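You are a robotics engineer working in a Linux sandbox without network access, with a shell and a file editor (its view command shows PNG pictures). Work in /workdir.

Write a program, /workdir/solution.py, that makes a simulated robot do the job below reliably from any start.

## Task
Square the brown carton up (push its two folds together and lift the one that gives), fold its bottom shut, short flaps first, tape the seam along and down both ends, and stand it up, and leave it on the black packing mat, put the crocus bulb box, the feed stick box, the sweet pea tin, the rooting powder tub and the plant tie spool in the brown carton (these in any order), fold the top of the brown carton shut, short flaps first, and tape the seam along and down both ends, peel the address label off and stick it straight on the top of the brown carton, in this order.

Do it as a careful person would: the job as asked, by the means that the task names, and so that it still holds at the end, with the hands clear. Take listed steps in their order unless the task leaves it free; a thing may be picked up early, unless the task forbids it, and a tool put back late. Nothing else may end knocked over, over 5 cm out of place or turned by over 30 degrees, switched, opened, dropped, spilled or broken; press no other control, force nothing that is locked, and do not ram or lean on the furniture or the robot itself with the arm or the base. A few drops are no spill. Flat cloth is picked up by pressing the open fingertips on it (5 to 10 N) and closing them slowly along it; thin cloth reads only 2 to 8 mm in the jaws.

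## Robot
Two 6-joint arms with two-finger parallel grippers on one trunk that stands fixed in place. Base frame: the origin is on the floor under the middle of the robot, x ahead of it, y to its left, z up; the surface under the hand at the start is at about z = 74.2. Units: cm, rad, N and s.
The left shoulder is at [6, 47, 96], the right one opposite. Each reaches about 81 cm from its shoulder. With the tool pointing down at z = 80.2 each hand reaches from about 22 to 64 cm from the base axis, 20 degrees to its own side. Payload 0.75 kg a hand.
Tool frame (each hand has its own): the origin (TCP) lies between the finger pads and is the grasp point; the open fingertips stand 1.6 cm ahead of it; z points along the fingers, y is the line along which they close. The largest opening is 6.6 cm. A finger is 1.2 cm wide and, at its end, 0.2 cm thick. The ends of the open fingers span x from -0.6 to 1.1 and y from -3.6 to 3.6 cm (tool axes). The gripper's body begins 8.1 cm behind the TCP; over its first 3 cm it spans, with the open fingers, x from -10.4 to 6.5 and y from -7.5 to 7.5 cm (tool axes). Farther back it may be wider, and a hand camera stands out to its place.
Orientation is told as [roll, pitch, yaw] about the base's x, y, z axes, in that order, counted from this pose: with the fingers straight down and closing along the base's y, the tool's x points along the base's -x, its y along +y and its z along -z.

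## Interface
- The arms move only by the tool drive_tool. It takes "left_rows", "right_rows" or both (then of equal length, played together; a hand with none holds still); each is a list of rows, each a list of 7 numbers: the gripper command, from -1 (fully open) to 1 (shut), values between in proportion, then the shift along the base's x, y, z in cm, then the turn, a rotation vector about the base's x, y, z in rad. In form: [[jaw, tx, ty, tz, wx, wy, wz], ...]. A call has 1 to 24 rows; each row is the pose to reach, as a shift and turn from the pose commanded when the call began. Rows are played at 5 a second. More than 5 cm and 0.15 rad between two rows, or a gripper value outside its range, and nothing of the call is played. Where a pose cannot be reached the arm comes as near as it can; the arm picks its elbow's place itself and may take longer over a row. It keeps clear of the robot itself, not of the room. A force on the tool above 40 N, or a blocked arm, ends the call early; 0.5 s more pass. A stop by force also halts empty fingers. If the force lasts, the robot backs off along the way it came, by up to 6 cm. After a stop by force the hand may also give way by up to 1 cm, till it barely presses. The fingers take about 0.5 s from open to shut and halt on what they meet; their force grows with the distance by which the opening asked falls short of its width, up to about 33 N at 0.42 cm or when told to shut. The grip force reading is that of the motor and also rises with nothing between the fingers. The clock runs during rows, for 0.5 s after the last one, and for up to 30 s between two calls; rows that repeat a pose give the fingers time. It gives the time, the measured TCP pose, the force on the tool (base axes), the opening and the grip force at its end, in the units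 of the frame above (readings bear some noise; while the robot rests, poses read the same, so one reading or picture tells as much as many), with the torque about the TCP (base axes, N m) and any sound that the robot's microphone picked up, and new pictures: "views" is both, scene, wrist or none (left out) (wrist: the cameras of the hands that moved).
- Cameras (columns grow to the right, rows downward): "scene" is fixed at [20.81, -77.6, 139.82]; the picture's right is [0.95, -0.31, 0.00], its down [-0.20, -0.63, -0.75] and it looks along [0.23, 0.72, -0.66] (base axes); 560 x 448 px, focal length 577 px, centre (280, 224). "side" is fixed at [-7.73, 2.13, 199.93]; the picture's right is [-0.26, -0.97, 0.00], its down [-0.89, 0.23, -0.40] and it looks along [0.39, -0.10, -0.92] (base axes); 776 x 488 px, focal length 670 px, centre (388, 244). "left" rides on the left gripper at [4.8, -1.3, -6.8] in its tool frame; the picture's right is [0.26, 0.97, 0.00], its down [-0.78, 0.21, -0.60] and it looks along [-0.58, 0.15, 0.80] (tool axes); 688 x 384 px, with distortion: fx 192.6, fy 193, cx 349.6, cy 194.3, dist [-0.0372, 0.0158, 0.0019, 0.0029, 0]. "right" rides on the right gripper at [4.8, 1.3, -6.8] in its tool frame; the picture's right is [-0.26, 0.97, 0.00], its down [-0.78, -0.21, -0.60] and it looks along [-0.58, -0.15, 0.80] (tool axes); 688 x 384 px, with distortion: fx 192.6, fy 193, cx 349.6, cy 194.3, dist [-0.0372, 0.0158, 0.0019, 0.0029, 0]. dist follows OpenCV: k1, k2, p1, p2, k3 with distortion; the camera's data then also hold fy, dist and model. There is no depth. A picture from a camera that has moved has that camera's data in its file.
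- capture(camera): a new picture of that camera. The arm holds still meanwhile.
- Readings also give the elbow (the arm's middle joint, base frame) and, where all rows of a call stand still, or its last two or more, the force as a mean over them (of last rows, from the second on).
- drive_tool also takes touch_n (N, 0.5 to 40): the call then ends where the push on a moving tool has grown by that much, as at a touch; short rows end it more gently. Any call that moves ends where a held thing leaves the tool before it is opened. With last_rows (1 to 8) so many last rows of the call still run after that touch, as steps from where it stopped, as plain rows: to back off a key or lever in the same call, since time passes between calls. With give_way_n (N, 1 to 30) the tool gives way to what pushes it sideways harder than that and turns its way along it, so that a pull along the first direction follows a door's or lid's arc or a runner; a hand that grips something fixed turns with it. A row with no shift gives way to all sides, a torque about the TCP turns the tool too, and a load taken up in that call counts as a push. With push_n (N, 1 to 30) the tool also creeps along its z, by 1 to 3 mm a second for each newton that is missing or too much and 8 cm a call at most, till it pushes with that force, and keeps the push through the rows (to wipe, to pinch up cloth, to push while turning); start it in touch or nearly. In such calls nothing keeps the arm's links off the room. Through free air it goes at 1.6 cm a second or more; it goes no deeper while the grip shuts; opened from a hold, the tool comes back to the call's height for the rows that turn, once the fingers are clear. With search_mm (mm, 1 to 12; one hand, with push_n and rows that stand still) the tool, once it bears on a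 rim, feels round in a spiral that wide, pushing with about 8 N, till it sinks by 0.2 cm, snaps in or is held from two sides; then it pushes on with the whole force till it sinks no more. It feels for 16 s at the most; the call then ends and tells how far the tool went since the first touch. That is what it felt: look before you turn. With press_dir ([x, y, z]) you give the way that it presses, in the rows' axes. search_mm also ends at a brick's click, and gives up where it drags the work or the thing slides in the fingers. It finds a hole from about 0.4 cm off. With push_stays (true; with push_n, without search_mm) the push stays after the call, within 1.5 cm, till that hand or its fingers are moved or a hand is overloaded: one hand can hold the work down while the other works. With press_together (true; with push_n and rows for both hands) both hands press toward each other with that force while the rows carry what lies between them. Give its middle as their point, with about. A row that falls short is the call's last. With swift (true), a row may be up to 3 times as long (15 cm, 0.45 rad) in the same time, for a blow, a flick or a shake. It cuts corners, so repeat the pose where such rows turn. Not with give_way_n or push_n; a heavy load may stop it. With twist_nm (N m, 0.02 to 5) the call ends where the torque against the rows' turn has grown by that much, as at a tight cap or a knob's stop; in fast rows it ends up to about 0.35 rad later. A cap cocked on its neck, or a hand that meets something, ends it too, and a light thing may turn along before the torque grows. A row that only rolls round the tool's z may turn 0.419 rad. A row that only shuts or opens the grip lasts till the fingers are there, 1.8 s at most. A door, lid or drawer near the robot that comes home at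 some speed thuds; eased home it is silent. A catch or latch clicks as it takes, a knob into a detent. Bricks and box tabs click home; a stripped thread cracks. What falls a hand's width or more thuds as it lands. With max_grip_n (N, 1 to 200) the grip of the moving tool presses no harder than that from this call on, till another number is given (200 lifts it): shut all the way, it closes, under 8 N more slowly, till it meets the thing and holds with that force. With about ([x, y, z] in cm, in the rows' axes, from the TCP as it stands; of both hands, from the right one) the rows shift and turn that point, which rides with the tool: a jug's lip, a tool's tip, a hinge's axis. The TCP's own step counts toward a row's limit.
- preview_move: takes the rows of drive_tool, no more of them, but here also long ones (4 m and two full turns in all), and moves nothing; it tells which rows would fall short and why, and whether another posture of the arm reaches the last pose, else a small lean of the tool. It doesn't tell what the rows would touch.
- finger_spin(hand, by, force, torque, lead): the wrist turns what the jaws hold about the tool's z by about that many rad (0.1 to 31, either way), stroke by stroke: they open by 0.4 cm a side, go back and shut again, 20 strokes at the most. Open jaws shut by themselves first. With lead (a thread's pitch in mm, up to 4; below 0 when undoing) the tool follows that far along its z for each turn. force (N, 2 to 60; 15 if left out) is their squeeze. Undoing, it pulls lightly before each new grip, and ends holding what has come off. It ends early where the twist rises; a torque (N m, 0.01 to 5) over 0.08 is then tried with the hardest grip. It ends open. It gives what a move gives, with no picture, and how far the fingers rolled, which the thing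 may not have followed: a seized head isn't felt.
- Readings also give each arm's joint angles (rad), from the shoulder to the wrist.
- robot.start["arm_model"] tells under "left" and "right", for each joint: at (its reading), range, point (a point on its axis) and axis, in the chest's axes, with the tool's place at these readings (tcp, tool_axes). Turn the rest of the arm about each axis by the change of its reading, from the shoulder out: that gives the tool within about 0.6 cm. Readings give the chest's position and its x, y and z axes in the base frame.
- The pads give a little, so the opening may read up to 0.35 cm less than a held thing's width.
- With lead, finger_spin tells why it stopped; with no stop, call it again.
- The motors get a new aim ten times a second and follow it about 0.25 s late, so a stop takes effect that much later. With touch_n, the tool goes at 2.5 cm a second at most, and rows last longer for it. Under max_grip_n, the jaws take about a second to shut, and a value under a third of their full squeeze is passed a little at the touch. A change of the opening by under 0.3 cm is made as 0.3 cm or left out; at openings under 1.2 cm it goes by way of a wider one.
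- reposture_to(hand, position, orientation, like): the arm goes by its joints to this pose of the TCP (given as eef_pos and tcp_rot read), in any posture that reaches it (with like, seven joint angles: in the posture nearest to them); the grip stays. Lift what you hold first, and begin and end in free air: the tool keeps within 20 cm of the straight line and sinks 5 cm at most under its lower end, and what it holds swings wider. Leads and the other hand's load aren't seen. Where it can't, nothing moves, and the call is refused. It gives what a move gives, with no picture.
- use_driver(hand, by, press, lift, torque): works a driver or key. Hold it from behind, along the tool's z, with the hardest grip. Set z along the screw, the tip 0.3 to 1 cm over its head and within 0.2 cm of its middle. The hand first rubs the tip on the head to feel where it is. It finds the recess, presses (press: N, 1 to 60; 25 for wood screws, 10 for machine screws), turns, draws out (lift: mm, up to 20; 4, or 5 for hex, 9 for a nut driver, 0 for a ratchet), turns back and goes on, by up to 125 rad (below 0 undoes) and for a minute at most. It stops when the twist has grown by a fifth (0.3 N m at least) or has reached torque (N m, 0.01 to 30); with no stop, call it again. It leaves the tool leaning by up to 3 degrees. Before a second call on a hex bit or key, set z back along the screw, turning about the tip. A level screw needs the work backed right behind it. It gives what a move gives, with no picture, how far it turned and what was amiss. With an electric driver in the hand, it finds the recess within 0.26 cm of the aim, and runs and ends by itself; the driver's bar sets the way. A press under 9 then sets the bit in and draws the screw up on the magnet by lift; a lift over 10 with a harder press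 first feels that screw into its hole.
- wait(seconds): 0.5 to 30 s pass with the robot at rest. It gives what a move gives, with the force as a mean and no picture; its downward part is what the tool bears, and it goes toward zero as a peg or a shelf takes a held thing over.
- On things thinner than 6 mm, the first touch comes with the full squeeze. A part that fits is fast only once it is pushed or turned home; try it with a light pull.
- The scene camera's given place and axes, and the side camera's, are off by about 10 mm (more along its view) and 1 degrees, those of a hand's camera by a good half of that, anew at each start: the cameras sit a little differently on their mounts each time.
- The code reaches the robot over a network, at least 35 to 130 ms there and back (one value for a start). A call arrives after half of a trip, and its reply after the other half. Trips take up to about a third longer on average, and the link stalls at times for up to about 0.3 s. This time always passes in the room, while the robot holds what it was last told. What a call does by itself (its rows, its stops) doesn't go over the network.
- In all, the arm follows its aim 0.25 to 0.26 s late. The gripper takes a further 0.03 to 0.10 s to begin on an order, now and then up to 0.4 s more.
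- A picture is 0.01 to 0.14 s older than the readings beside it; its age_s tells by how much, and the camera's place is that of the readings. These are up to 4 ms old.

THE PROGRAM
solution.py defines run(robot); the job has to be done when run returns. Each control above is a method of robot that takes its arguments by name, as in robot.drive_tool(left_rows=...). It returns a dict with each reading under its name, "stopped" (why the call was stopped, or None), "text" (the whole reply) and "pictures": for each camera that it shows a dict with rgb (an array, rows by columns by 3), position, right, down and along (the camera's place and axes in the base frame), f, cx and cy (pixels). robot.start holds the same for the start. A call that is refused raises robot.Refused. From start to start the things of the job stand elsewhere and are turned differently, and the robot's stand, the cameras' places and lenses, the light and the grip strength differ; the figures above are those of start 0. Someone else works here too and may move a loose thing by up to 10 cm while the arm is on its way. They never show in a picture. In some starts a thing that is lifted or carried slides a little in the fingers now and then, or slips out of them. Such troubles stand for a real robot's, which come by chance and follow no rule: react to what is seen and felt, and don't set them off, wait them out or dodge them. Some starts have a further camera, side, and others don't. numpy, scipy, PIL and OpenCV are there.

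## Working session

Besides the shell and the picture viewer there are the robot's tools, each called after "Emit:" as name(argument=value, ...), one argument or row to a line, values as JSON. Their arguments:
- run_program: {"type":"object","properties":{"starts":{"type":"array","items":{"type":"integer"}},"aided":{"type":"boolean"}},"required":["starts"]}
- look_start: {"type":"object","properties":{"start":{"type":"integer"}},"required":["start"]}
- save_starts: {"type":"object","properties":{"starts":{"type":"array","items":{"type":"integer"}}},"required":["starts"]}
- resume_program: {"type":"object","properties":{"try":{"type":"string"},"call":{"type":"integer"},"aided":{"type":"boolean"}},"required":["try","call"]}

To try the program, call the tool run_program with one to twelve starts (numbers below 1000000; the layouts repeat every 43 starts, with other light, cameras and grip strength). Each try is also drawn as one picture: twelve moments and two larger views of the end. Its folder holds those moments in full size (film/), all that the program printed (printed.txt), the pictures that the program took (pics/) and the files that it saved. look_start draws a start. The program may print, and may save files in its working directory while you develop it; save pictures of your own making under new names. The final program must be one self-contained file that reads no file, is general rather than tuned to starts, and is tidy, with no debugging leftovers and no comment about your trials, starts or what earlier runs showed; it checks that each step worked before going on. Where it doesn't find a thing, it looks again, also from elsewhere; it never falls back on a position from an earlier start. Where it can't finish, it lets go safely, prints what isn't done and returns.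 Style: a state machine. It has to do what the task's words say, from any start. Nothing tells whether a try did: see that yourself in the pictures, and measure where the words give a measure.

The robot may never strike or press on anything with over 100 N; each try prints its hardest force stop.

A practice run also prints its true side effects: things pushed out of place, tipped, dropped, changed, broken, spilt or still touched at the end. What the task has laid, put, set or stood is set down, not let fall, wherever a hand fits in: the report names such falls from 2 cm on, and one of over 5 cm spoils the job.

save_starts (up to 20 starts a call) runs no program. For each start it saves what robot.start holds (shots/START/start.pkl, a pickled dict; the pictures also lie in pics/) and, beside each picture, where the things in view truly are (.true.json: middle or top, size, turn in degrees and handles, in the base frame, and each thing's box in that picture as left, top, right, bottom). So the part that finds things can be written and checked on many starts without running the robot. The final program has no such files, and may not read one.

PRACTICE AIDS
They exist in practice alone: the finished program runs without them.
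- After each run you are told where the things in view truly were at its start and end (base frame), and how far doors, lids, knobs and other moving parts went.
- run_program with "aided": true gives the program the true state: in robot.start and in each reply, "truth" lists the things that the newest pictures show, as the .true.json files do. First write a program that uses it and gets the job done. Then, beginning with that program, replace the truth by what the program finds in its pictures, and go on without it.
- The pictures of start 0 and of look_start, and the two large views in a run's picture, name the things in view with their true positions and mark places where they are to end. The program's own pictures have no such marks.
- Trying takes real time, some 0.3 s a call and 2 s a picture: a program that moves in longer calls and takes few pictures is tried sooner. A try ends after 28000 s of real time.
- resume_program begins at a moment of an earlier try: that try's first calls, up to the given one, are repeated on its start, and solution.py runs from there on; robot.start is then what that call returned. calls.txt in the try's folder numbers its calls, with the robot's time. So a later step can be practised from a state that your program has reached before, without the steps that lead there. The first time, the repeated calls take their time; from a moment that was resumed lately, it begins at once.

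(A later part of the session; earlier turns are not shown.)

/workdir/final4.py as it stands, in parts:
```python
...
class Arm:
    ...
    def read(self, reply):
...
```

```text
truly, at the start (base frame, cm): brown carton middle [43.5, -9.5, 74.4], turned -90.0 degrees; black packing mat top [43.5, -17.0, 74.2], turned 90.0 degrees; crocus bulb box middle [32.5, 18.8, 76.0], turned -115.0 degrees; brown carton inside top [39.0, -9.5, 82.0], turned -90.0 degrees; feed stick box middle [45.0, 12.5, 75.2], turned -87.0 degrees; sweet pea tin middle [53.0, 8.1, 75.2], turned -117.0 degrees; rooting powder tub middle [64.0, -10.7, 76.0], turned -69.0 degrees; plant tie spool middle [61.9, 14.8, 76.0], turned -19.0 degrees; address label middle [66.5, -27.0, 81.5], turned -90.0 degrees; brown carton back bottom flap middle [34.6, -24.5, 75.3], turned to 0.0 degrees (shut 90.0, open 0.0); brown carton right bottom flap middle [35.0, -28.0, 74.6], turned to -0.0 degrees (shut 90.0, open 0.0); brown carton back wall middle [43.5, -24.5, 75.3], turned to 178.0 degrees (shut 90.0, open 0.0); brown carton right wall middle [43.5, -28.0, 74.6], turned to 2.0 degrees (shut 90.0, open 0.0); brown carton front bottom flap middle [34.6, -9.5, 74.4], turned to 0.0 degrees (shut 90.0, open 0.0); hanging planter middle [62.0, 31.0, 121.1], turned 90.0 degrees; brown carton back top flap middle [52.4, -24.5, 75.3], turned to 0.0 degrees (shut 90.0, open 0.0)
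truly, at the end (base frame, cm): brown carton middle [43.1, -13.5, 79.4], turned -164.0 degrees; black packing mat top [43.5, -17.0, 74.2], turned 90.0 degrees; address label middle [40.9, -6.3, 84.7], turned -75.0 degrees; brown carton right top flap middle [33.7, -8.0, 83.9], turned to 93.1 degrees (shut 90.0, open 0.0); brown carton front top flap middle [42.1, -9.8, 84.5], turned to 90.3 degrees (shut 90.0, open 0.0); brown carton back top flap middle [39.5, -2.5, 84.5], turned to 90.4 degrees (shut 90.0, open 0.0); brown carton right wall middle [30.0, -9.2, 79.4], turned to 87.9 degrees (shut 90.0, open 0.0); brown carton left top flap middle [48.0, -4.3, 83.8], turned to 95.1 degrees (shut 90.0, open 0.0); brown carton back wall middle [38.5, 1.1, 79.4], turned to 92.1 degrees (shut 90.0, open 0.0); hanging planter middle [62.0, 31.0, 121.1], turned 90.0 degrees; brown carton left wall middle [51.6, -3.2, 79.4], turned to 87.9 degrees (shut 90.0, open 0.0); red tape gun middle [48.0, -46.2, 76.9], turned 2.0 degrees; label feeder middle [69.1, -27.0, 77.7], turned -90.0 degrees
truly, parts that move: brown carton back bottom flap turns from 90 (shut) to 0 (open) degrees: 0 at the start, -3.5 to 90.5 on the way, 90 at the end; brown carton right bottom flap turns from 90 (shut) to 0 (open) degrees: -0 at the start, -0 to 160.6 on the way, 89.7 at the end; brown carton back wall turns from 90 (shut) to 0 (open) degrees: 178 at the start, 45 to 178 on the way, 92.1 at the end; brown carton right wall turns from 90 (shut) to 0 (open) degrees: 2 at the start, 2 to 135 on the way, 87.9 at the end; brown carton front bottom flap turns from 90 (shut) to 0 (open) degrees: 0 at the start, 0 to 90.4 on the way, 90 at the end; brown carton back top flap turns from 90 (shut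) to 0 (open) degrees: 0 at the start, -73.2 to 90.4 on the way, 90.4 at the end; brown carton left bottom flap turns from 90 (shut) to 0 (open) degrees: 0 at the start, 0 to 156.6 on the way, 89.7 at the end; brown carton left wall turns from 90 (shut) to 0 (open) degrees: 2 at the start, 2 to 135 on the way, 87.9 at the end

start 187: the program ran to its end; ended at 1160 s after 695 calls; force stops 0; side effects: none; picture: runs/224_start187/film.png
truly, at the start (base frame, cm): brown carton middle [42.8, -7.2, 74.4], turned -87.0 degrees; black packing mat top [43.5, -12.0, 74.2], turned 90.0 degrees; crocus bulb box middle [33.0, 23.3, 76.0], turned -69.0 degrees; brown carton inside top [38.4, -7.4, 82.0], turned -87.0 degrees; feed stick box middle [45.7, 23.7, 75.2], turned -76.0 degrees; sweet pea tin middle [55.0, 21.0, 75.1], turned -99.0 degrees; rooting powder tub middle [61.6, 9.3, 76.0], turned -155.0 degrees; plant tie spool middle [44.2, 11.7, 76.1], turned 0.0 degrees; address label middle [64.8, -23.1, 81.5], turned -106.0 degrees; brown carton back wall middle [43.5, -22.2, 75.3], turned to 178.0 degrees (shut 90.0, open 0.0); brown carton back bottom flap middle [34.6, -22.6, 75.3], turned to 0.0 degrees (shut 90.0, open 0.0); brown carton front bottom flap middle [34.0, -7.6, 74.4], turned to 0.0 degrees (shut 90.0, open 0.0); brown carton left wall middle [42.7, -3.7, 75.0], turned to 2.0 degrees (shut 90.0, open 0.0); brown carton left bottom flap middle [34.2, -4.1, 75.0], turned to 0.0 degrees (shut 90.0, open 0.0); brown carton back top flap middle [52.4, -21.8, 75.3], turned to 0.0 degrees (shut 90.0, open 0.0); brown carton front top flap middle [51.7, -6.8, 74.4], turned to 0.0 degrees (shut 90.0, open 0.0)
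truly, at the end (base frame, cm): brown carton middle [44.9, -8.5, 79.4], turned -165.0 degrees; address label middle [42.5, -1.2, 84.7], turned -75.0 degrees; brown carton right top flap middle [35.5, -2.9, 83.8], turned to 95.4 degrees (shut 90.0, open 0.0); brown carton front top flap middle [43.9, -4.8, 84.5], turned to 90.3 degrees (shut 90.0, open 0.0); brown carton back top flap middle [41.4, 2.5, 84.5], turned to 90.5 degrees (shut 90.0, open 0.0); brown carton right wall middle [31.9, -4.0, 79.4], turned to 87.8 degrees (shut 90.0, open 0.0); brown carton left top flap middle [49.8, 0.7, 83.9], turned to 93.8 degrees (shut 90.0, open 0.0); brown carton back wall middle [40.4, 6.2, 79.4], turned to 92.2 degrees (shut 90.0, open 0.0); hanging planter middle [62.0, 36.0, 121.1], turned 90.0 degrees; brown carton left wall middle [53.5, 1.8, 79.4], turned to 87.8 degrees (shut 90.0, open 0.0); label feeder middle [67.3, -23.8, 77.7], turned -106.0 degrees; red tape gun middle [50.9, -42.4, 76.9], turned 12.0 degrees; leaflet middle [77.9, 7.0, 87.3], turned -90.0 degrees
truly, parts that move: brown carton back wall turns from 90 (shut) to 0 (open) degrees: 178 at the start, 45 to 178 on the way, 92.2 at the end; brown carton back bottom flap turns from 90 (shut) to 0 (open) degrees: 0 at the start, -2 to 90.6 on the way, 90 at the end; brown carton front bottom flap turns from 90 (shut) to 0 (open) degrees: 0 at the start, 0 to 90.4 on the way, 90 at the end; brown carton left wall turns from 90 (shut) to 0 (open) degrees: 2 at the start, 2 to 135 on the way, 87.8 at the end; brown carton left bottom flap turns from 90 (shut) to 0 (open) degrees: 0 at the start, 0 to 157.3 on the way, 89.7 at the end; brown carton back top flap turns from 90 (shut) to 0 (open) degrees: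 0 at the start, -69.3 to 90.5 on the way, 90.5 at the end; brown carton front top flap turns from 90 (shut) to 0 (open) degrees: 0 at the start, -69.3 to 90.5 on the way, 90.3 at the end; brown carton right bottom flap turns from 90 (shut) to 0 (open) degrees: -0 at the start, -0 to 160.9 on the way, 89.7 at the end
pack: the sweet pea tin has moved
pack: the sweet pea tin has moved

start 188: the program ran to its end; ended at 1187 s after 723 calls; force stops 0; side effects: none; picture: runs/224_start188/film.png
truly, at the start (base frame, cm): brown carton middle [38.1, 2.9, 74.4], turned -93.0 degrees; black packing mat top [43.5, -7.0, 74.2], turned 90.0 degrees; crocus bulb box middle [32.1, 22.2, 76.0], turned -94.0 degrees; brown carton inside top [33.7, 3.2, 82.0], turned -93.0 degrees; feed stick box middle [44.6, 26.9, 75.2], turned -101.0 degrees; sweet pea tin middle [54.9, 26.6, 75.1], turned 166.0 degrees; rooting powder tub middle [61.8, 15.9, 76.0], turned 102.0 degrees; plant tie spool middle [59.7, -4.7, 76.2], turned -25.0 degrees; address label middle [63.8, -18.9, 81.5], turned -101.0 degrees; cream windowsill pot middle [46.0, -74.0, 79.0], turned -75.0 degrees; slate windowsill pot middle [45.5, -88.0, 79.0], turned -75.0 degrees; terracotta windowsill pot middle [60.0, -74.0, 79.0], turned -75.0 degrees; hanging planter middle [62.0, 41.0, 121.1], turned 90.0 degrees; brown carton left wall middle [38.3, 6.4, 75.0], turned to 2.0 degrees (shut 90.0, open 0.0); brown carton left bottom flap middle [29.9, 6.9, 75.0], turned to 0.0 degrees (shut 90.0, open 0.0); brown carton left top flap middle [46.8, 6.0, 75.0], turned to 0.0 degrees (shut 90.0, open 0.0)
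truly, at the end (base frame, cm): brown carton middle [45.4, -3.0, 79.4], turned -165.0 degrees; black packing mat top [43.5, -7.0, 74.2], turned 90.0 degrees; address label middle [42.9, 4.2, 84.7], turned -75.0 degrees; brown carton right top flap middle [36.0, 2.5, 83.9], turned to 92.5 degrees (shut 90.0, open 0.0); brown carton front top flap middle [44.5, 0.6, 84.5], turned to 90.4 degrees (shut 90.0, open 0.0); brown carton back top flap middle [41.9, 7.9, 84.5], turned to 90.3 degrees (shut 90.0, open 0.0); brown carton right wall middle [32.4, 1.4, 79.4], turned to 87.6 degrees (shut 90.0, open 0.0); brown carton back wall middle [40.9, 11.6, 79.4], turned to 92.4 degrees (shut 90.0, open 0.0); brown carton left top flap middle [50.3, 6.1, 83.8], turned to 95.4 degrees (shut 90.0, open 0.0); hanging planter middle [62.0, 41.0, 121.1], turned 90.0 degrees; brown carton left wall middle [54.0, 7.2, 79.4], turned to 87.6 degrees (shut 90.0, open 0.0); label feeder middle [66.4, -19.4, 77.7], turned -101.0 degrees; red tape gun middle [45.5, -36.9, 76.9], turned -1.0 degrees; leaflet middle [77.9, 12.0, 87.3], turned -90.0 degrees
truly, parts that move: brown carton left wall turns from 90 (shut) to 0 (open) degrees: 2 at the start, 2 to 135 on the way, 87.6 at the end; brown carton left bottom flap turns from 90 (shut) to 0 (open) degrees: 0 at the start, 0 to 158.3 on the way, 89.7 at the end; brown carton left top flap turns from 90 (shut) to 0 (open) degrees: 0 at the start, -0.6 to 159.8 on the way, 95.4 at the end; brown carton right wall turns from 90 (shut) to 0 (open) degrees: 2 at the start, 2 to 135 on the way, 87.6 at the end; brown carton right bottom flap turns from 90 (shut) to 0 (open) degrees: -0 at the start, -0 to 160.4 on the way, 89.7 at the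 end; brown carton back wall turns from 90 (shut) to 0 (open) degrees: 178 at the start, 45 to 178 on the way, 92.4 at the end; brown carton back bottom flap turns from 90 (shut) to 0 (open) degrees: 0 at the start, -1.8 to 90.5 on the way, 90 at the end; brown carton right top flap turns from 90 (shut) to 0 (open) degrees: -0 at the start, -0 to 155.6 on the way, 92.5 at the end
seal: a long flap seems to have sprung up

start 189: the program ran to its end; ended at 1135 s after 682 calls; force stops 0; side effects: none; picture: runs/224_start189/film.png
truly, at the start (base frame, cm): brown carton middle [43.5, -14.5, 74.4], turned -90.0 degrees; black packing mat top [43.5, -22.0, 74.2], turned 90.0 degrees; crocus bulb box middle [36.0, 7.0, 76.0], turned -87.0 degrees; brown carton inside top [39.0, -14.5, 82.0], turned -90.0 degrees; feed stick box middle [44.6, 16.6, 75.2], turned 74.0 degrees; sweet pea tin middle [60.1, 10.6, 75.1], turned 23.0 degrees; rooting powder tub middle [37.4, 16.3, 76.0], turned 176.0 degrees; plant tie spool middle [48.0, 5.6, 76.0], turned 43.0 degrees; address label middle [66.5, -32.0, 81.5], turned -90.0 degrees; brown carton back wall middle [43.5, -29.5, 75.3], turned to 178.0 degrees (shut 90.0, open 0.0); brown carton back bottom flap middle [34.6, -29.5, 75.3], turned to 0.0 degrees (shut 90.0, open 0.0); brown carton back top flap middle [52.4, -29.5, 75.3], turned to 0.0 degrees (shut 90.0, open 0.0); brown carton left bottom flap middle [35.0, -11.0, 75.0], turned to 0.0 degrees (shut 90.0, open 0.0); red tape gun middle [47.9, -50.8, 76.9], turned 5.0 degrees; hanging planter middle [62.0, 26.0, 121.1], turned 90.0 degrees; brown carton front bottom flap middle [34.6, -14.5, 74.4], turned to 0.0 degrees (shut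 90.0, open 0.0)
truly, at the end (base frame, cm): brown carton middle [43.6, -18.5, 79.4], turned -164.0 degrees; black packing mat top [43.5, -22.0, 74.2], turned 90.0 degrees; address label middle [41.3, -11.4, 84.7], turned -74.0 degrees; brown carton right top flap middle [34.1, -13.1, 83.7], turned to 95.7 degrees (shut 90.0, open 0.0); brown carton front top flap middle [42.5, -14.8, 84.5], turned to 90.4 degrees (shut 90.0, open 0.0); brown carton back top flap middle [40.0, -7.5, 84.5], turned to 90.5 degrees (shut 90.0, open 0.0); brown carton right wall middle [30.5, -14.3, 79.4], turned to 88.4 degrees (shut 90.0, open 0.0); brown carton left top flap middle [48.4, -9.2, 83.9], turned to 93.7 degrees (shut 90.0, open 0.0); brown carton back wall middle [38.9, -3.9, 79.4], turned to 91.6 degrees (shut 90.0, open 0.0); hanging planter middle [62.0, 26.0, 121.1], turned 90.0 degrees; brown carton left wall middle [52.0, -8.1, 79.4], turned to 88.4 degrees (shut 90.0, open 0.0); red tape gun middle [47.6, -50.6, 76.9], turned 1.0 degrees; leaflet middle [77.9, -3.0, 87.3], turned -90.0 degrees; label feeder middle [69.1, -32.0, 77.7], turned -90.0 degrees
truly, parts that move: brown carton back wall turns from 90 (shut) to 0 (open) degrees: 178 at the start, 45.2 to 178 on the way, 91.6 at the end; brown carton back bottom flap turns from 90 (shut) to 0 (open) degrees: 0 at the start, -2.5 to 90.7 on the way, 90 at the end; brown carton back top flap turns from 90 (shut) to 0 (open) degrees: 0 at the start, -67.8 to 90.6 on the way, 90.5 at the end; brown carton left bottom flap turns from 90 (shut) to 0 (open) degrees: 0 at the start, 0 to 159.5 on the way, 89.7 at the end; brown carton front bottom flap turns from 90 (shut) to 0 (open) degrees: 0 at the start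, 0 to 90.5 on the way, 90 at the end; brown carton left wall turns from 90 (shut) to 0 (open) degrees: 2 at the start, 2 to 134.8 on the way, 88.4 at the end; brown carton left top flap turns from 90 (shut) to 0 (open) degrees: 0 at the start, -0.5 to 157.7 on the way, 93.7 at the end; brown carton front top flap turns from 90 (shut) to 0 (open) degrees: 0 at the start, -67.1 to 90.5 on the way, 90.4 at the end

start 190: the program ran to its end; ended at 1707 s after 1025 calls; force stops 0; side effects: none; picture: runs/224_start190/film.png
truly, at the start (base frame, cm): brown carton middle [37.6, -15.1, 74.4], turned -87.0 degrees; black packing mat top [43.5, -17.0, 74.2], turned 90.0 degrees; crocus bulb box middle [37.7, 21.1, 76.0], turned -90.0 degrees; brown carton inside top [33.1, -15.3, 82.0], turned -87.0 degrees; feed stick box middle [53.7, 15.9, 75.2], turned -87.0 degrees; sweet pea tin middle [33.1, 8.0, 75.2], turned 76.0 degrees; rooting powder tub middle [62.7, 11.5, 76.0], turned -163.0 degrees; plant tie spool middle [60.3, -6.4, 76.1], turned 158.0 degrees; address label middle [69.7, -31.1, 81.5], turned -91.0 degrees; hanging planter middle [62.0, 31.0, 121.1], turned 90.0 degrees; brown carton left wall middle [37.4, -11.6, 75.0], turned to 2.0 degrees (shut 90.0, open 0.0); brown carton back wall middle [38.4, -30.0, 75.3], turned to 178.0 degrees (shut 90.0, open 0.0); brown carton front bottom flap middle [28.7, -15.6, 74.4], turned to 0.0 degrees (shut 90.0, open 0.0); brown carton left bottom flap middle [28.9, -12.0, 75.0], turned to 0.0 degrees (shut 90.0, open 0.0); brown carton back bottom flap middle [29.5, -30.5, 75.3], turned to 0.0 degrees (shut 90.0, open 0.0); brown carton front top flap middle [46.4, -14.6, 74.4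], turned to 0.0 degrees (shut 90.0, open 0.0)
truly, at the end (base frame, cm): brown carton middle [45.1, -13.6, 79.4], turned -165.0 degrees; black packing mat top [43.5, -17.0, 74.2], turned 90.0 degrees; address label middle [42.7, -6.1, 84.7], turned -75.0 degrees; brown carton right top flap middle [35.6, -8.0, 83.7], turned to 96.0 degrees (shut 90.0, open 0.0); brown carton front top flap middle [44.1, -9.9, 84.5], turned to 90.3 degrees (shut 90.0, open 0.0); brown carton back top flap middle [41.4, -2.6, 84.5], turned to 90.4 degrees (shut 90.0, open 0.0); brown carton right wall middle [31.9, -9.2, 79.4], turned to 87.4 degrees (shut 90.0, open 0.0); brown carton left top flap middle [49.9, -4.5, 83.9], turned to 93.4 degrees (shut 90.0, open 0.0); brown carton back wall middle [40.4, 1.1, 79.4], turned to 92.6 degrees (shut 90.0, open 0.0); hanging planter middle [62.0, 31.0, 121.1], turned 90.0 degrees; brown carton left wall middle [53.5, -3.3, 79.4], turned to 87.4 degrees (shut 90.0, open 0.0); red tape gun middle [45.3, -49.1, 76.9], turned 10.0 degrees; leaflet middle [77.9, 2.0, 87.3], turned -90.0 degrees
truly, parts that move: brown carton left wall turns from 90 (shut) to 0 (open) degrees: 2 at the start, 2 to 135 on the way, 87.4 at the end; brown carton back wall turns from 90 (shut) to 0 (open) degrees: 178 at the start, 45 to 178 on the way, 92.6 at the end; brown carton front bottom flap turns from 90 (shut) to 0 (open) degrees: 0 at the start, 0 to 90.5 on the way, 90 at the end; brown carton left bottom flap turns from 90 (shut) to 0 (open) degrees: 0 at the start, 0 to 157.8 on the way, 89.7 at the end; brown carton back bottom flap turns from 90 (shut) to 0 (open) degrees: 0 at the start, -2 to 90.5 on the way, 90 at the end; brown carton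 front top flap turns from 90 (shut) to 0 (open) degrees: 0 at the start, -70.1 to 90.4 on the way, 90.3 at the end; brown carton right wall turns from 90 (shut) to 0 (open) degrees: 2 at the start, 2 to 135 on the way, 87.4 at the end; brown carton right bottom flap turns from 90 (shut) to 0 (open) degrees: -0 at the start, -0 to 158.1 on the way, 89.7 at the end

start 191: the program ran to its end; ended at 1186 s after 703 calls; force stops 0; side effects: none; picture: runs/224_start191/film.png
truly, at the start (base frame, cm): brown carton middle [38.5, -14.5, 74.4], turned -90.0 degrees; black packing mat top [38.5, -22.0, 74.2], turned 90.0 degrees; crocus bulb box middle [38.4, 2.7, 76.1], turned -5.0 degrees; brown carton inside top [34.0, -14.5, 82.0], turned -90.0 degrees; feed stick box middle [41.9, 13.3, 75.2], turned 29.0 degrees; sweet pea tin middle [54.9, 10.0, 75.1], turned -132.0 degrees; rooting powder tub middle [58.0, -13.9, 76.0], turned 23.0 degrees; plant tie spool middle [49.9, 1.5, 76.1], turned -15.0 degrees; address label middle [61.5, -32.0, 81.5], turned -90.0 degrees; brown carton back top flap middle [47.4, -29.5, 75.3], turned to 0.0 degrees (shut 90.0, open 0.0); brown carton back wall middle [38.5, -29.5, 75.3], turned to 178.0 degrees (shut 90.0, open 0.0); brown carton front top flap middle [47.4, -14.5, 74.4], turned to 0.0 degrees (shut 90.0, open 0.0); brown carton left top flap middle [47.0, -11.0, 75.0], turned to 0.0 degrees (shut 90.0, open 0.0); brown carton left wall middle [38.5, -11.0, 75.0], turned to 2.0 degrees (shut 90.0, open 0.0); brown carton back bottom flap middle [29.6, -29.5, 75.3], turned to 0.0 degrees (shut 90.0, open 0.0); brown carton front bottom flap middle [29.6, -14.5, 74.4], turned to 0.0 degrees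 (shut 90.0, open 0.0)
truly, at the end (base frame, cm): brown carton middle [42.2, -18.9, 79.4], turned -165.0 degrees; address label middle [39.8, -11.8, 84.7], turned -75.0 degrees; brown carton right top flap middle [32.7, -13.3, 83.8], turned to 94.6 degrees (shut 90.0, open 0.0); brown carton front top flap middle [41.2, -15.2, 84.5], turned to 90.3 degrees (shut 90.0, open 0.0); brown carton back top flap middle [38.6, -7.9, 84.5], turned to 90.4 degrees (shut 90.0, open 0.0); brown carton right wall middle [29.1, -14.5, 79.4], turned to 87.5 degrees (shut 90.0, open 0.0); brown carton left top flap middle [47.0, -9.8, 83.9], turned to 93.9 degrees (shut 90.0, open 0.0); brown carton back wall middle [37.6, -4.2, 79.4], turned to 92.5 degrees (shut 90.0, open 0.0); brown carton left wall middle [50.7, -8.6, 79.4], turned to 87.5 degrees (shut 90.0, open 0.0); hanging planter middle [57.0, 26.0, 121.1], turned 90.0 degrees; red tape gun middle [42.7, -50.7, 76.9], turned 4.0 degrees; label feeder middle [64.1, -32.0, 77.7], turned -90.0 degrees
truly, parts that move: brown carton back top flap turns from 90 (shut) to 0 (open) degrees: 0 at the start, -71.4 to 90.4 on the way, 90.4 at the end; brown carton back wall turns from 90 (shut) to 0 (open) degrees: 178 at the start, 45 to 178 on the way, 92.5 at the end; brown carton front top flap turns from 90 (shut) to 0 (open) degrees: 0 at the start, -68.2 to 90.4 on the way, 90.3 at the end; brown carton left top flap turns from 90 (shut) to 0 (open) degrees: 0 at the start, -0.4 to 158 on the way, 93.9 at the end; brown carton left wall turns from 90 (shut) to 0 (open) degrees: 2 at the start, 2 to 135 on the way, 87.5 at the end; brown carton back bottom flap turns from 90 (shut) to 0 (open) degrees: 0 at the start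, -2.4 to 90.5 on the way, 90 at the end; brown carton front bottom flap turns from 90 (shut) to 0 (open) degrees: 0 at the start, 0 to 90.4 on the way, 90.3 at the end; brown carton left bottom flap turns from 90 (shut) to 0 (open) degrees: 0 at the start, 0 to 156.9 on the way, 89.7 at the end

start 192: the program ran to its end; ended at 1195 s after 688 calls; force stops 0; side effects: none; picture: runs/224_start192/film.png
truly, at the start (base frame, cm): brown carton middle [42.8, -13.8, 74.4], turned -78.0 degrees; black packing mat top [43.5, -17.0, 74.2], turned 90.0 degrees; crocus bulb box middle [32.8, 11.7, 76.0], turned 79.0 degrees; brown carton inside top [38.4, -14.7, 82.0], turned -78.0 degrees; feed stick box middle [43.9, 15.0, 75.2], turned -80.0 degrees; sweet pea tin middle [53.0, 11.2, 75.1], turned -16.0 degrees; rooting powder tub middle [62.2, 14.6, 76.0], turned 170.0 degrees; plant tie spool middle [60.7, -7.4, 76.1], turned -65.0 degrees; address label middle [67.1, -27.1, 81.5], turned -87.0 degrees; brown carton front bottom flap middle [34.1, -15.7, 74.4], turned to 0.0 degrees (shut 90.0, open 0.0); brown carton back bottom flap middle [37.3, -30.3, 75.3], turned to 0.0 degrees (shut 90.0, open 0.0); brown carton left bottom flap middle [33.7, -12.2, 75.0], turned to 0.0 degrees (shut 90.0, open 0.0); brown carton back wall middle [46.0, -28.4, 75.3], turned to 178.0 degrees (shut 90.0, open 0.0); brown carton left wall middle [42.0, -10.3, 75.0], turned to 2.0 degrees (shut 90.0, open 0.0); brown carton front top flap middle [51.4, -11.8, 74.4], turned to 0.0 degrees (shut 90.0, open 0.0); brown carton left top flap middle [50.3, -8.5, 75.0], turned to 0.0 degrees (shut 90.0, open 0.0)
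truly, at the end (base frame, cm): brown carton middle [43.4, -13.6, 79.4], turned -165.0 degrees; address label middle [41.2, -6.5, 84.7], turned -75.0 degrees; brown carton right top flap middle [34.0, -8.0, 83.9], turned to 93.0 degrees (shut 90.0, open 0.0); brown carton front top flap middle [42.4, -9.9, 84.5], turned to 90.3 degrees (shut 90.0, open 0.0); brown carton back top flap middle [39.9, -2.6, 84.5], turned to 90.4 degrees (shut 90.0, open 0.0); brown carton right wall middle [30.3, -9.1, 79.4], turned to 87.6 degrees (shut 90.0, open 0.0); brown carton left top flap middle [48.3, -4.5, 83.8], turned to 95.3 degrees (shut 90.0, open 0.0); brown carton back wall middle [38.9, 1.1, 79.4], turned to 92.4 degrees (shut 90.0, open 0.0); hanging planter middle [62.0, 31.0, 121.1], turned 90.0 degrees; brown carton left wall middle [52.0, -3.4, 79.4], turned to 87.6 degrees (shut 90.0, open 0.0); leaflet middle [77.9, 2.0, 87.3], turned -90.0 degrees; red tape gun middle [53.2, -45.1, 76.9], turned -1.0 degrees; label feeder middle [69.7, -27.0, 77.7], turned -87.0 degrees
truly, parts that move: brown carton front bottom flap turns from 90 (shut) to 0 (open) degrees: 0 at the start, 0 to 90.5 on the way, 90 at the end; brown carton back bottom flap turns from 90 (shut) to 0 (open) degrees: 0 at the start, -2.3 to 90.5 on the way, 90 at the end; brown carton left bottom flap turns from 90 (shut) to 0 (open) degrees: 0 at the start, 0 to 159.7 on the way, 89.7 at the end; brown carton back wall turns from 90 (shut) to 0 (open) degrees: 178 at the start, 45 to 178 on the way, 92.4 at the end; brown carton left wall turns from 90 (shut) to 0 (open) degrees: 2 at the start, 2 to 135 on the way, 87.6 at the end; brown carton front top flap turns from 90 (shut) to 0 (open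) degrees: 0 at the start, -70.7 to 90.5 on the way, 90.3 at the end; brown carton left top flap turns from 90 (shut) to 0 (open) degrees: 0 at the start, -1.1 to 160 on the way, 95.3 at the end; brown carton back top flap turns from 90 (shut) to 0 (open) degrees: 0 at the start, -71.7 to 90.4 on the way, 90.4 at the end

start 193: the program ran to its end; ended at 1096 s after 668 calls; force stops 0; side effects: none; picture: runs/224_start193/film.png
truly, at the start (base frame, cm): brown carton middle [38.5, 0.5, 74.4], turned -90.0 degrees; black packing mat top [38.5, -7.0, 74.2], turned 90.0 degrees; crocus bulb box middle [33.4, 27.2, 76.0], turned -89.0 degrees; brown carton inside top [34.0, 0.5, 82.0], turned -90.0 degrees; feed stick box middle [42.5, 24.8, 75.2], turned -70.0 degrees; sweet pea tin middle [54.4, 19.2, 75.1], turned -37.0 degrees; rooting powder tub middle [56.6, 27.4, 76.0], turned -85.0 degrees; plant tie spool middle [56.5, 3.4, 76.0], turned 29.0 degrees; address label middle [61.5, -17.0, 81.5], turned -90.0 degrees; hanging planter middle [57.0, 41.0, 121.1], turned 90.0 degrees; brown carton back bottom flap middle [29.6, -14.5, 75.3], turned to 0.0 degrees (shut 90.0, open 0.0); brown carton front bottom flap middle [29.6, 0.5, 74.4], turned to 0.0 degrees (shut 90.0, open 0.0); brown carton left bottom flap middle [30.0, 4.0, 75.0], turned to 0.0 degrees (shut 90.0, open 0.0); brown carton right bottom flap middle [30.0, -18.0, 74.6], turned to -0.0 degrees (shut 90.0, open 0.0); brown carton back wall middle [38.5, -14.5, 75.3], turned to 178.0 degrees (shut 90.0, open 0.0); brown carton left wall middle [38.5, 4.0, 75.0], turned to 2.0 degrees (shut 90.0, open 0.0)
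truly, at the end (base frame, cm): brown carton middle [43.2, -3.2, 79.4], turned -165.0 degrees; black packing mat top [38.5, -7.0, 74.2], turned 90.0 degrees; address label middle [41.0, 3.8, 84.7], turned -75.0 degrees; brown carton right top flap middle [33.7, 2.3, 83.7], turned to 95.7 degrees (shut 90.0, open 0.0); brown carton front top flap middle [42.2, 0.5, 84.5], turned to 90.3 degrees (shut 90.0, open 0.0); brown carton back top flap middle [39.6, 7.8, 84.5], turned to 90.4 degrees (shut 90.0, open 0.0); brown carton right wall middle [30.1, 1.2, 79.4], turned to 87.6 degrees (shut 90.0, open 0.0); brown carton left top flap middle [48.0, 6.0, 83.9], turned to 92.8 degrees (shut 90.0, open 0.0); brown carton back wall middle [38.6, 11.5, 79.4], turned to 92.4 degrees (shut 90.0, open 0.0); brown carton left wall middle [51.7, 7.1, 79.4], turned to 87.6 degrees (shut 90.0, open 0.0); hanging planter middle [57.0, 41.0, 121.1], turned 90.0 degrees; red tape gun middle [42.8, -35.6, 76.9], turned 4.0 degrees; label feeder middle [64.1, -17.0, 77.7], turned -90.0 degrees
truly, parts that move: brown carton back bottom flap turns from 90 (shut) to 0 (open) degrees: 0 at the start, -1.6 to 90.5 on the way, 90 at the end; brown carton front bottom flap turns from 90 (shut) to 0 (open) degrees: 0 at the start, 0 to 90.5 on the way, 90 at the end; brown carton left bottom flap turns from 90 (shut) to 0 (open) degrees: 0 at the start, 0 to 158.2 on the way, 89.7 at the end; brown carton right bottom flap turns from 90 (shut) to 0 (open) degrees: -0 at the start, -0 to 160.3 on the way, 89.7 at the end; brown carton back wall turns from 90 (shut) to 0 (open) degrees: 178 at the start, 45 to 178 on the way, 92.4 at the end; brown carton left wall turns from 90 (shut) to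 0 (open) degrees: 2 at the start, 2 to 135 on the way, 87.6 at the end; brown carton right wall turns from 90 (shut) to 0 (open) degrees: 2 at the start, 2 to 135 on the way, 87.6 at the end; brown carton right top flap turns from 90 (shut) to 0 (open) degrees: -0 at the start, -0 to 160.8 on the way, 95.7 at the end
pack: the feed stick box has moved
pack: the feed stick box has moved

start 194: the program ran to its end; ended at 1156 s after 718 calls; force stops 1, the hardest at 48 N; side effects: none; picture: runs/224_start194/film.png
truly, at the start (base frame, cm): brown carton middle [39.0, -18.5, 74.4], turned -77.0 degrees; black packing mat top [43.5, -22.0, 74.2], turned 90.0 degrees; crocus bulb box middle [35.1, 5.3, 76.1], turned 107.0 degrees; brown carton inside top [34.7, -19.5, 82.0], turned -77.0 degrees; feed stick box middle [43.7, 9.3, 75.2], turned 100.0 degrees; sweet pea tin middle [41.7, 21.9, 75.1], turned -169.0 degrees; rooting powder tub middle [55.5, 11.0, 76.0], turned -141.0 degrees; plant tie spool middle [63.8, 11.4, 76.0], turned -11.0 degrees; address label middle [68.7, -32.5, 81.5], turned -97.0 degrees; brown carton back wall middle [42.5, -33.1, 75.3], turned to 178.0 degrees (shut 90.0, open 0.0); brown carton back top flap middle [51.1, -31.0, 75.3], turned to 0.0 degrees (shut 90.0, open 0.0); brown carton back bottom flap middle [33.8, -35.1, 75.3], turned to 0.0 degrees (shut 90.0, open 0.0); brown carton front top flap middle [47.7, -16.4, 74.4], turned to 0.0 degrees (shut 90.0, open 0.0); brown carton left wall middle [38.2, -15.1, 75.0], turned to 2.0 degrees (shut 90.0, open 0.0); brown carton left top flap middle [46.5, -13.1, 75.0], turned to 0.0 degrees (shut 90.0, open 0.0); brown carton front bottom flap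 middle [30.4, -20.5, 74.4], turned to 0.0 degrees (shut 90.0, open 0.0)
truly, at the end (base frame, cm): brown carton middle [45.1, -18.4, 79.4], turned -164.0 degrees; black packing mat top [43.5, -22.0, 74.2], turned 90.0 degrees; address label middle [43.0, -11.5, 84.7], turned -75.0 degrees; brown carton right top flap middle [35.5, -12.9, 83.8], turned to 94.2 degrees (shut 90.0, open 0.0); brown carton front top flap middle [44.0, -14.7, 84.5], turned to 90.3 degrees (shut 90.0, open 0.0); brown carton back top flap middle [41.3, -7.5, 84.5], turned to 90.4 degrees (shut 90.0, open 0.0); brown carton right wall middle [31.9, -14.1, 79.4], turned to 87.5 degrees (shut 90.0, open 0.0); brown carton back wall middle [40.3, -3.8, 79.4], turned to 92.5 degrees (shut 90.0, open 0.0); brown carton left top flap middle [49.8, -9.2, 83.8], turned to 95.0 degrees (shut 90.0, open 0.0); hanging planter middle [62.0, 26.0, 121.1], turned 90.0 degrees; brown carton left wall middle [53.4, -8.0, 79.4], turned to 87.5 degrees (shut 90.0, open 0.0); leaflet middle [77.9, -3.0, 87.3], turned -90.0 degrees; red tape gun middle [50.0, -52.8, 76.9], turned -11.0 degrees
truly, parts that move: brown carton back wall turns from 90 (shut) to 0 (open) degrees: 178 at the start, 45 to 178 on the way, 92.5 at the end; brown carton back top flap turns from 90 (shut) to 0 (open) degrees: 0 at the start, -69.2 to 90.4 on the way, 90.4 at the end; brown carton back bottom flap turns from 90 (shut) to 0 (open) degrees: 0 at the start, -2.6 to 90.5 on the way, 90 at the end; brown carton front top flap turns from 90 (shut) to 0 (open) degrees: 0 at the start, -68.8 to 90.5 on the way, 90.3 at the end; brown carton left wall turns from 90 (shut) to 0 (open) degrees: 2 at the start, 2 to 135 on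 the way, 87.5 at the end; brown carton left top flap turns from 90 (shut) to 0 (open) degrees: 0 at the start, -0.6 to 159.3 on the way, 95 at the end; brown carton front bottom flap turns from 90 (shut) to 0 (open) degrees: 0 at the start, 0 to 90.4 on the way, 90 at the end; brown carton left bottom flap turns from 90 (shut) to 0 (open) degrees: 0 at the start, 0 to 157.2 on the way, 89.7 at the end
pack: an arm was stopped (stopped in row 1 (left hand): the force on the tool passed its limit at 48 N (the readings are from after the stop); the commanded pose is now the measured one)
pack: the feed stick box has moved
```

```bash
cd /workdir && sed -n 1,60p tools/verify.py && echo ------- && sed -n 1,60p tools/verify2.py && timeout 200 python tools/verify.py 224; ls -la tmp/v*.png
```

```text
import sys,glob,json,cv2,numpy as np,re
def crop(png,P,r,size=200):
    j=json.load(open(png[:-3]+'json')); im=cv2.imread(png); d=np.array(P)-j['position']; z=d@j['along']
    u,v=j['cx']+j['f']*(d@j['right'])/z,j['cy']+j['f']*(d@j['down'])/z; h=j['f']*r/z
    M=np.array([[size/2/h,0,size/2-u*size/2/h],[0,size/2/h,size/2-v*size/2/h]]); return cv2.warpAffine(im,M,(size,size),flags=cv2.INTER_CUBIC)
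def aim(l,r):
    a,b=(json.load(open(p[:-3]+'json')) for p in (l,r)); return a,b
rows=[]
for d in sorted(glob.glob('runs/%s_*'%sys.argv[1])):
    ps=sorted(glob.glob(d+'/pics/*.png'),key=lambda p:int(p.split('/')[-1].split('_')[0])); ps=[p for p in ps if '/000_' not in p]
    groups=[]
    for p in ps:
        n=int(p.split('/')[-1].split('_')[0]); c=p.split('_')[-1][:-4]
        if groups and n-groups[-1]['n']<=2 and c not in groups[-1] and 'side' not in groups[-1] and n-groups[-1]['n']==1: groups[-1][c]=p; groups[-1]['n']=n
        else: groups.append({c:p,'n':n})
    full=lambda g:'left' in g and 'right' in g and 'scene' in g
    tri=[i for i,g in enumerate(groups) if 'scene' in g and 'right' in g and 'left' not in g]
    F=[i for i,g in enumerate(groups) if full(g)]
    # seals: triples preceded by 3 full groups in a row
    firsts=[i for i in tri if all(full(groups[i-k]) for k in (1,2,3))]
    top=firsts[-1]; 
    # bottom check: first run of >=4 full groups after the first seal
    bot=next(i for i in F if i>firsts[0] and all(full(groups[i+k]) for k in range(4)))
    chk=F[-3]
    def centre(g,z):
        j=json.load(open(g['left'][:-3]+'json')); k=json.load(open(g['right'][:-3]+'json')); out=[]
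        for q in (j,k):
            a,dn=np.array(q['along']),np.array(q['down']); out.append((np.array(q['position']),a,dn,np.array(q['right'])))
        return out
    x,y=np.mean([json.load(open(groups[chk][c][:-3]+'json'))['position'][:2] for c in ('left','right')],0); 
    C=np.array([x+6.3,y,80.])
    ims=[crop(groups[top-3][c],C,15) for c in ('left','right')]
    ims+=[crop(groups[bot][c],C+[0,0,8],17) for c in ('left','right')]
    ims+=[crop(groups[chk][c],C+[0,0,1],17) for c in ('left','right')]
    m=re.search(r'address label middle \[([^]]*)\]',' '.join(open(f).read() for f in glob.glob(d+'/*.txt')))
    last=groups[-1]; j=json.load(open(last['left'][:-3]+'json'))
    ims+=[cv2.resize(cv2.imread(last['left'])[40:340,195:495],(200,200),interpolation=cv2.INTER_AREA)]
    im=np.hstack(ims); cv2.putText(im,d.split('start')[1],(3,16),0,.6,(0,0,255),2); rows.append(im)
for k in range(0,len(rows),6): cv2.imwrite('tmp/v%d.png'%(k//6),np.vstack(rows[k:k+6]))
-------
import sys,glob,json,cv2,numpy as np,re
def crop(png,P,r,size=200):
    j=json.load(open(png[:-3]+'json')); im=cv2.imread(png); d=np.array(P)-j['position']; z=d@j['along']
    u,v=j['cx']+j['f']*(d@j['right'])/z,j['cy']+j['f']*(d@j['down'])/z; h=j['f']*r/z
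    M=np.array([[size/2/h,0,size/2-u*size/2/h],[0,size/2/h,size/2-v*size/2/h]]); return cv2.warpAffine(im,M,(size,size),flags=cv2.INTER_CUBIC)
def aim(l,r):
    a,b=(json.load(open(p[:-3]+'json')) for p in (l,r)); return a,b
rows=[]
for d in sorted(glob.glob('runs/%s_*'%sys.argv[1])):
    ps=sorted(glob.glob(d+'/pics/*.png'),key=lambda p:int(p.split('/')[-1].split('_')[0])); ps=[p for p in ps if '/000_' not in p]
    groups=[]
    for p in ps:
        n=int(p.split('/')[-1].split('_')[0]); c=p.split('_')[-1][:-4]
        if groups and n-groups[-1]['n']<=2 and c not in groups[-1] and 'side' not in groups[-1] and n-groups[-1]['n']==1: groups[-1][c]=p; groups[-1]['n']=n
        else: groups.append({c:p,'n':n})
    full=lambda g:'left' in g and 'right' in g and 'scene' in g
    tri=[i for i,g in enumerate(groups) if 'scene' in g and 'right' in g and 'left' not in g]
    F=[i for i,g in enumerate(groups) if full(g)]
    # seals: triples preceded by 3 full groups in a row
    firsts=[i for i in tri if all(full(groups[i-k]) for k in (1,2,3))]
    top=[i for i in firsts if i<F[-1]][1]; 
    # bottom check: first run of >=4 full groups after the first seal
    bot=next(i for i in F if i>firsts[0] and all(full(groups[i+k]) for k in range(4)))
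    chk=F[-3]
    def centre(g,z):
        j=json.load(open(g['left'][:-3]+'json')); k=json.load(open(g['right'][:-3]+'json')); out=[]
        for q in (j,k):
            a,dn=np.array(q['along']),np.array(q['down']); out.append((np.array(q['position']),a,dn,np.array(q['right'])))
        return out
    x,y=np.mean([json.load(open(groups[chk][c][:-3]+'json'))['position'][:2] for c in ('left','right')],0); 
    C=np.array([x+6.3,y,80.])
    ims=[crop(groups[top-3][c],C,11) for c in ('right','side') if c in groups[top-3]]
    if len(ims)<2: ims.append(crop(groups[top-3]['left'],C,11))
    e=np.array([.707,-.707,0])
    ims+=[crop(groups[bot]['scene'],C+[0,0,8]+6*e,15),crop(groups[chk]['scene'],C+6*e,15)]
    fs=sorted(glob.glob(d+'/film/*.png'))
    for f in fs[-3:]:
        x=cv2.imread(f); ims.append(cv2.resize(x[100:400,130:430],(200,200),interpolation=cv2.INTER_AREA))
    im=np.hstack(ims); cv2.putText(im,d.split('start')[1],(3,16),0,.6,(0,0,255),2); rows.append(im)
for k in range(0,len(rows),6): cv2.imwrite('tmp/v%d.png'%(k//6),np.vstack(rows[k:k+6]))
-rw-r--r-- 1 agent agent  720007 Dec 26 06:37 tmp/v.png
-rw-r--r-- 1 agent agent 2715241 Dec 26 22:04 tmp/v0.png
-rw-r--r-- 1 agent agent 2647321 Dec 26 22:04 tmp/v1.pngTraceback (most recent call last):
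  File "/workdir/tools/verify.py", line 23, in <module>
    bot=next(i for i in F if i>firsts[0] and all(full(groups[i+k]) for k in range(4)))
StopIteration
```

```bash
cd /workdir && for s in 183 184 185 186 187 188 189 190 191 192 193 194; do echo "== $s"; cat runs/224_start$s/printed.txt | cut -c1-200 | head -12; done; ls runs/224_start190; ls runs/224_start190/film
```

```text
== 183
pack: the feed stick box has moved
== 184
pack: the plant tie spool has moved
== 185
== 186
== 187
pack: the sweet pea tin has moved
pack: the sweet pea tin has moved
== 188
seal: a long flap seems to have sprung up
== 189
== 190
== 191
== 192
== 193
pack: the feed stick box has moved
pack: the feed stick box has moved
== 194
pack: an arm was stopped (stopped in row 1 (left hand): the force on the tool passed its limit at 48 N (the readings are from after the stop); the commanded pose is now the measured one)
pack: the feed stick box has moved
calls.txt
film
film.png
pics
printed.txt
solution.py
00_0s.png
01_95s.png
02_231s.png
03_393s.png
04_638s.png
05_784s.png
06_1036s.png
07_1259s.png
08_1433s.png
09_1551s.png
10_1630s.png
11_1707s.png
```

```bash
cd /workdir && rm -f tmp/v0.png tmp/v1.png tmp/w0.png tmp/w1.png
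python - <<'E'
import re
for src,dst,pre in (('tools/verify.py','tools/verify3.py','v'),('tools/verify2.py','tools/verify4.py','w')):
    s=open(src).read()
    s=s.replace("bot=next(i for i in F if i>firsts[0] and all(full(groups[i+k]) for k in range(4)))",
      "bot=next((i for i in F if i>firsts[0] and i+3<len(groups) and all(full(groups[i+k]) for k in range(4))),None)\n    if bot is None or len(firsts)<2:\n        print(d,'odd sequence',firsts,''.join('F' if full(g) else 't' if i in tri else '.' for i,g in enumerate(groups))); continue")
    s=s.replace("top=[i for i in firsts if i<F[-1]][1]; ","top=([i for i in firsts if i<F[-1]]+[0,0])[1]")
    s=s.replace("tmp/v%d.png","tmp/"+pre+"%d.png")
    open(dst,'w').write(s)
E
timeout 100 python tools/verify3.py 224; timeout 100 python tools/verify4.py 224; ls -la tmp/v?.png tmp/w?.png
```

```text
runs/224_start191 odd sequence [45, 53] .......F...FFF.tFt....FFFFF.F..F..F..F..F.FFFt....FFFt..
runs/224_start191 odd sequence [45, 53] .......F...FFF.tFt....FFFFF.F..F..F..F..F.FFFt....FFFt..
-rw-r--r-- 1 agent agent 2686304 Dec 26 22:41 tmp/v0.png
-rw-r--r-- 1 agent agent 2338459 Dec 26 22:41 tmp/v1.png
-rw-r--r-- 1 agent agent 2613441 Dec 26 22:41 tmp/w0.png
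-rw-r--r-- 1 agent agent 2283114 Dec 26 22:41 tmp/w1.png
```

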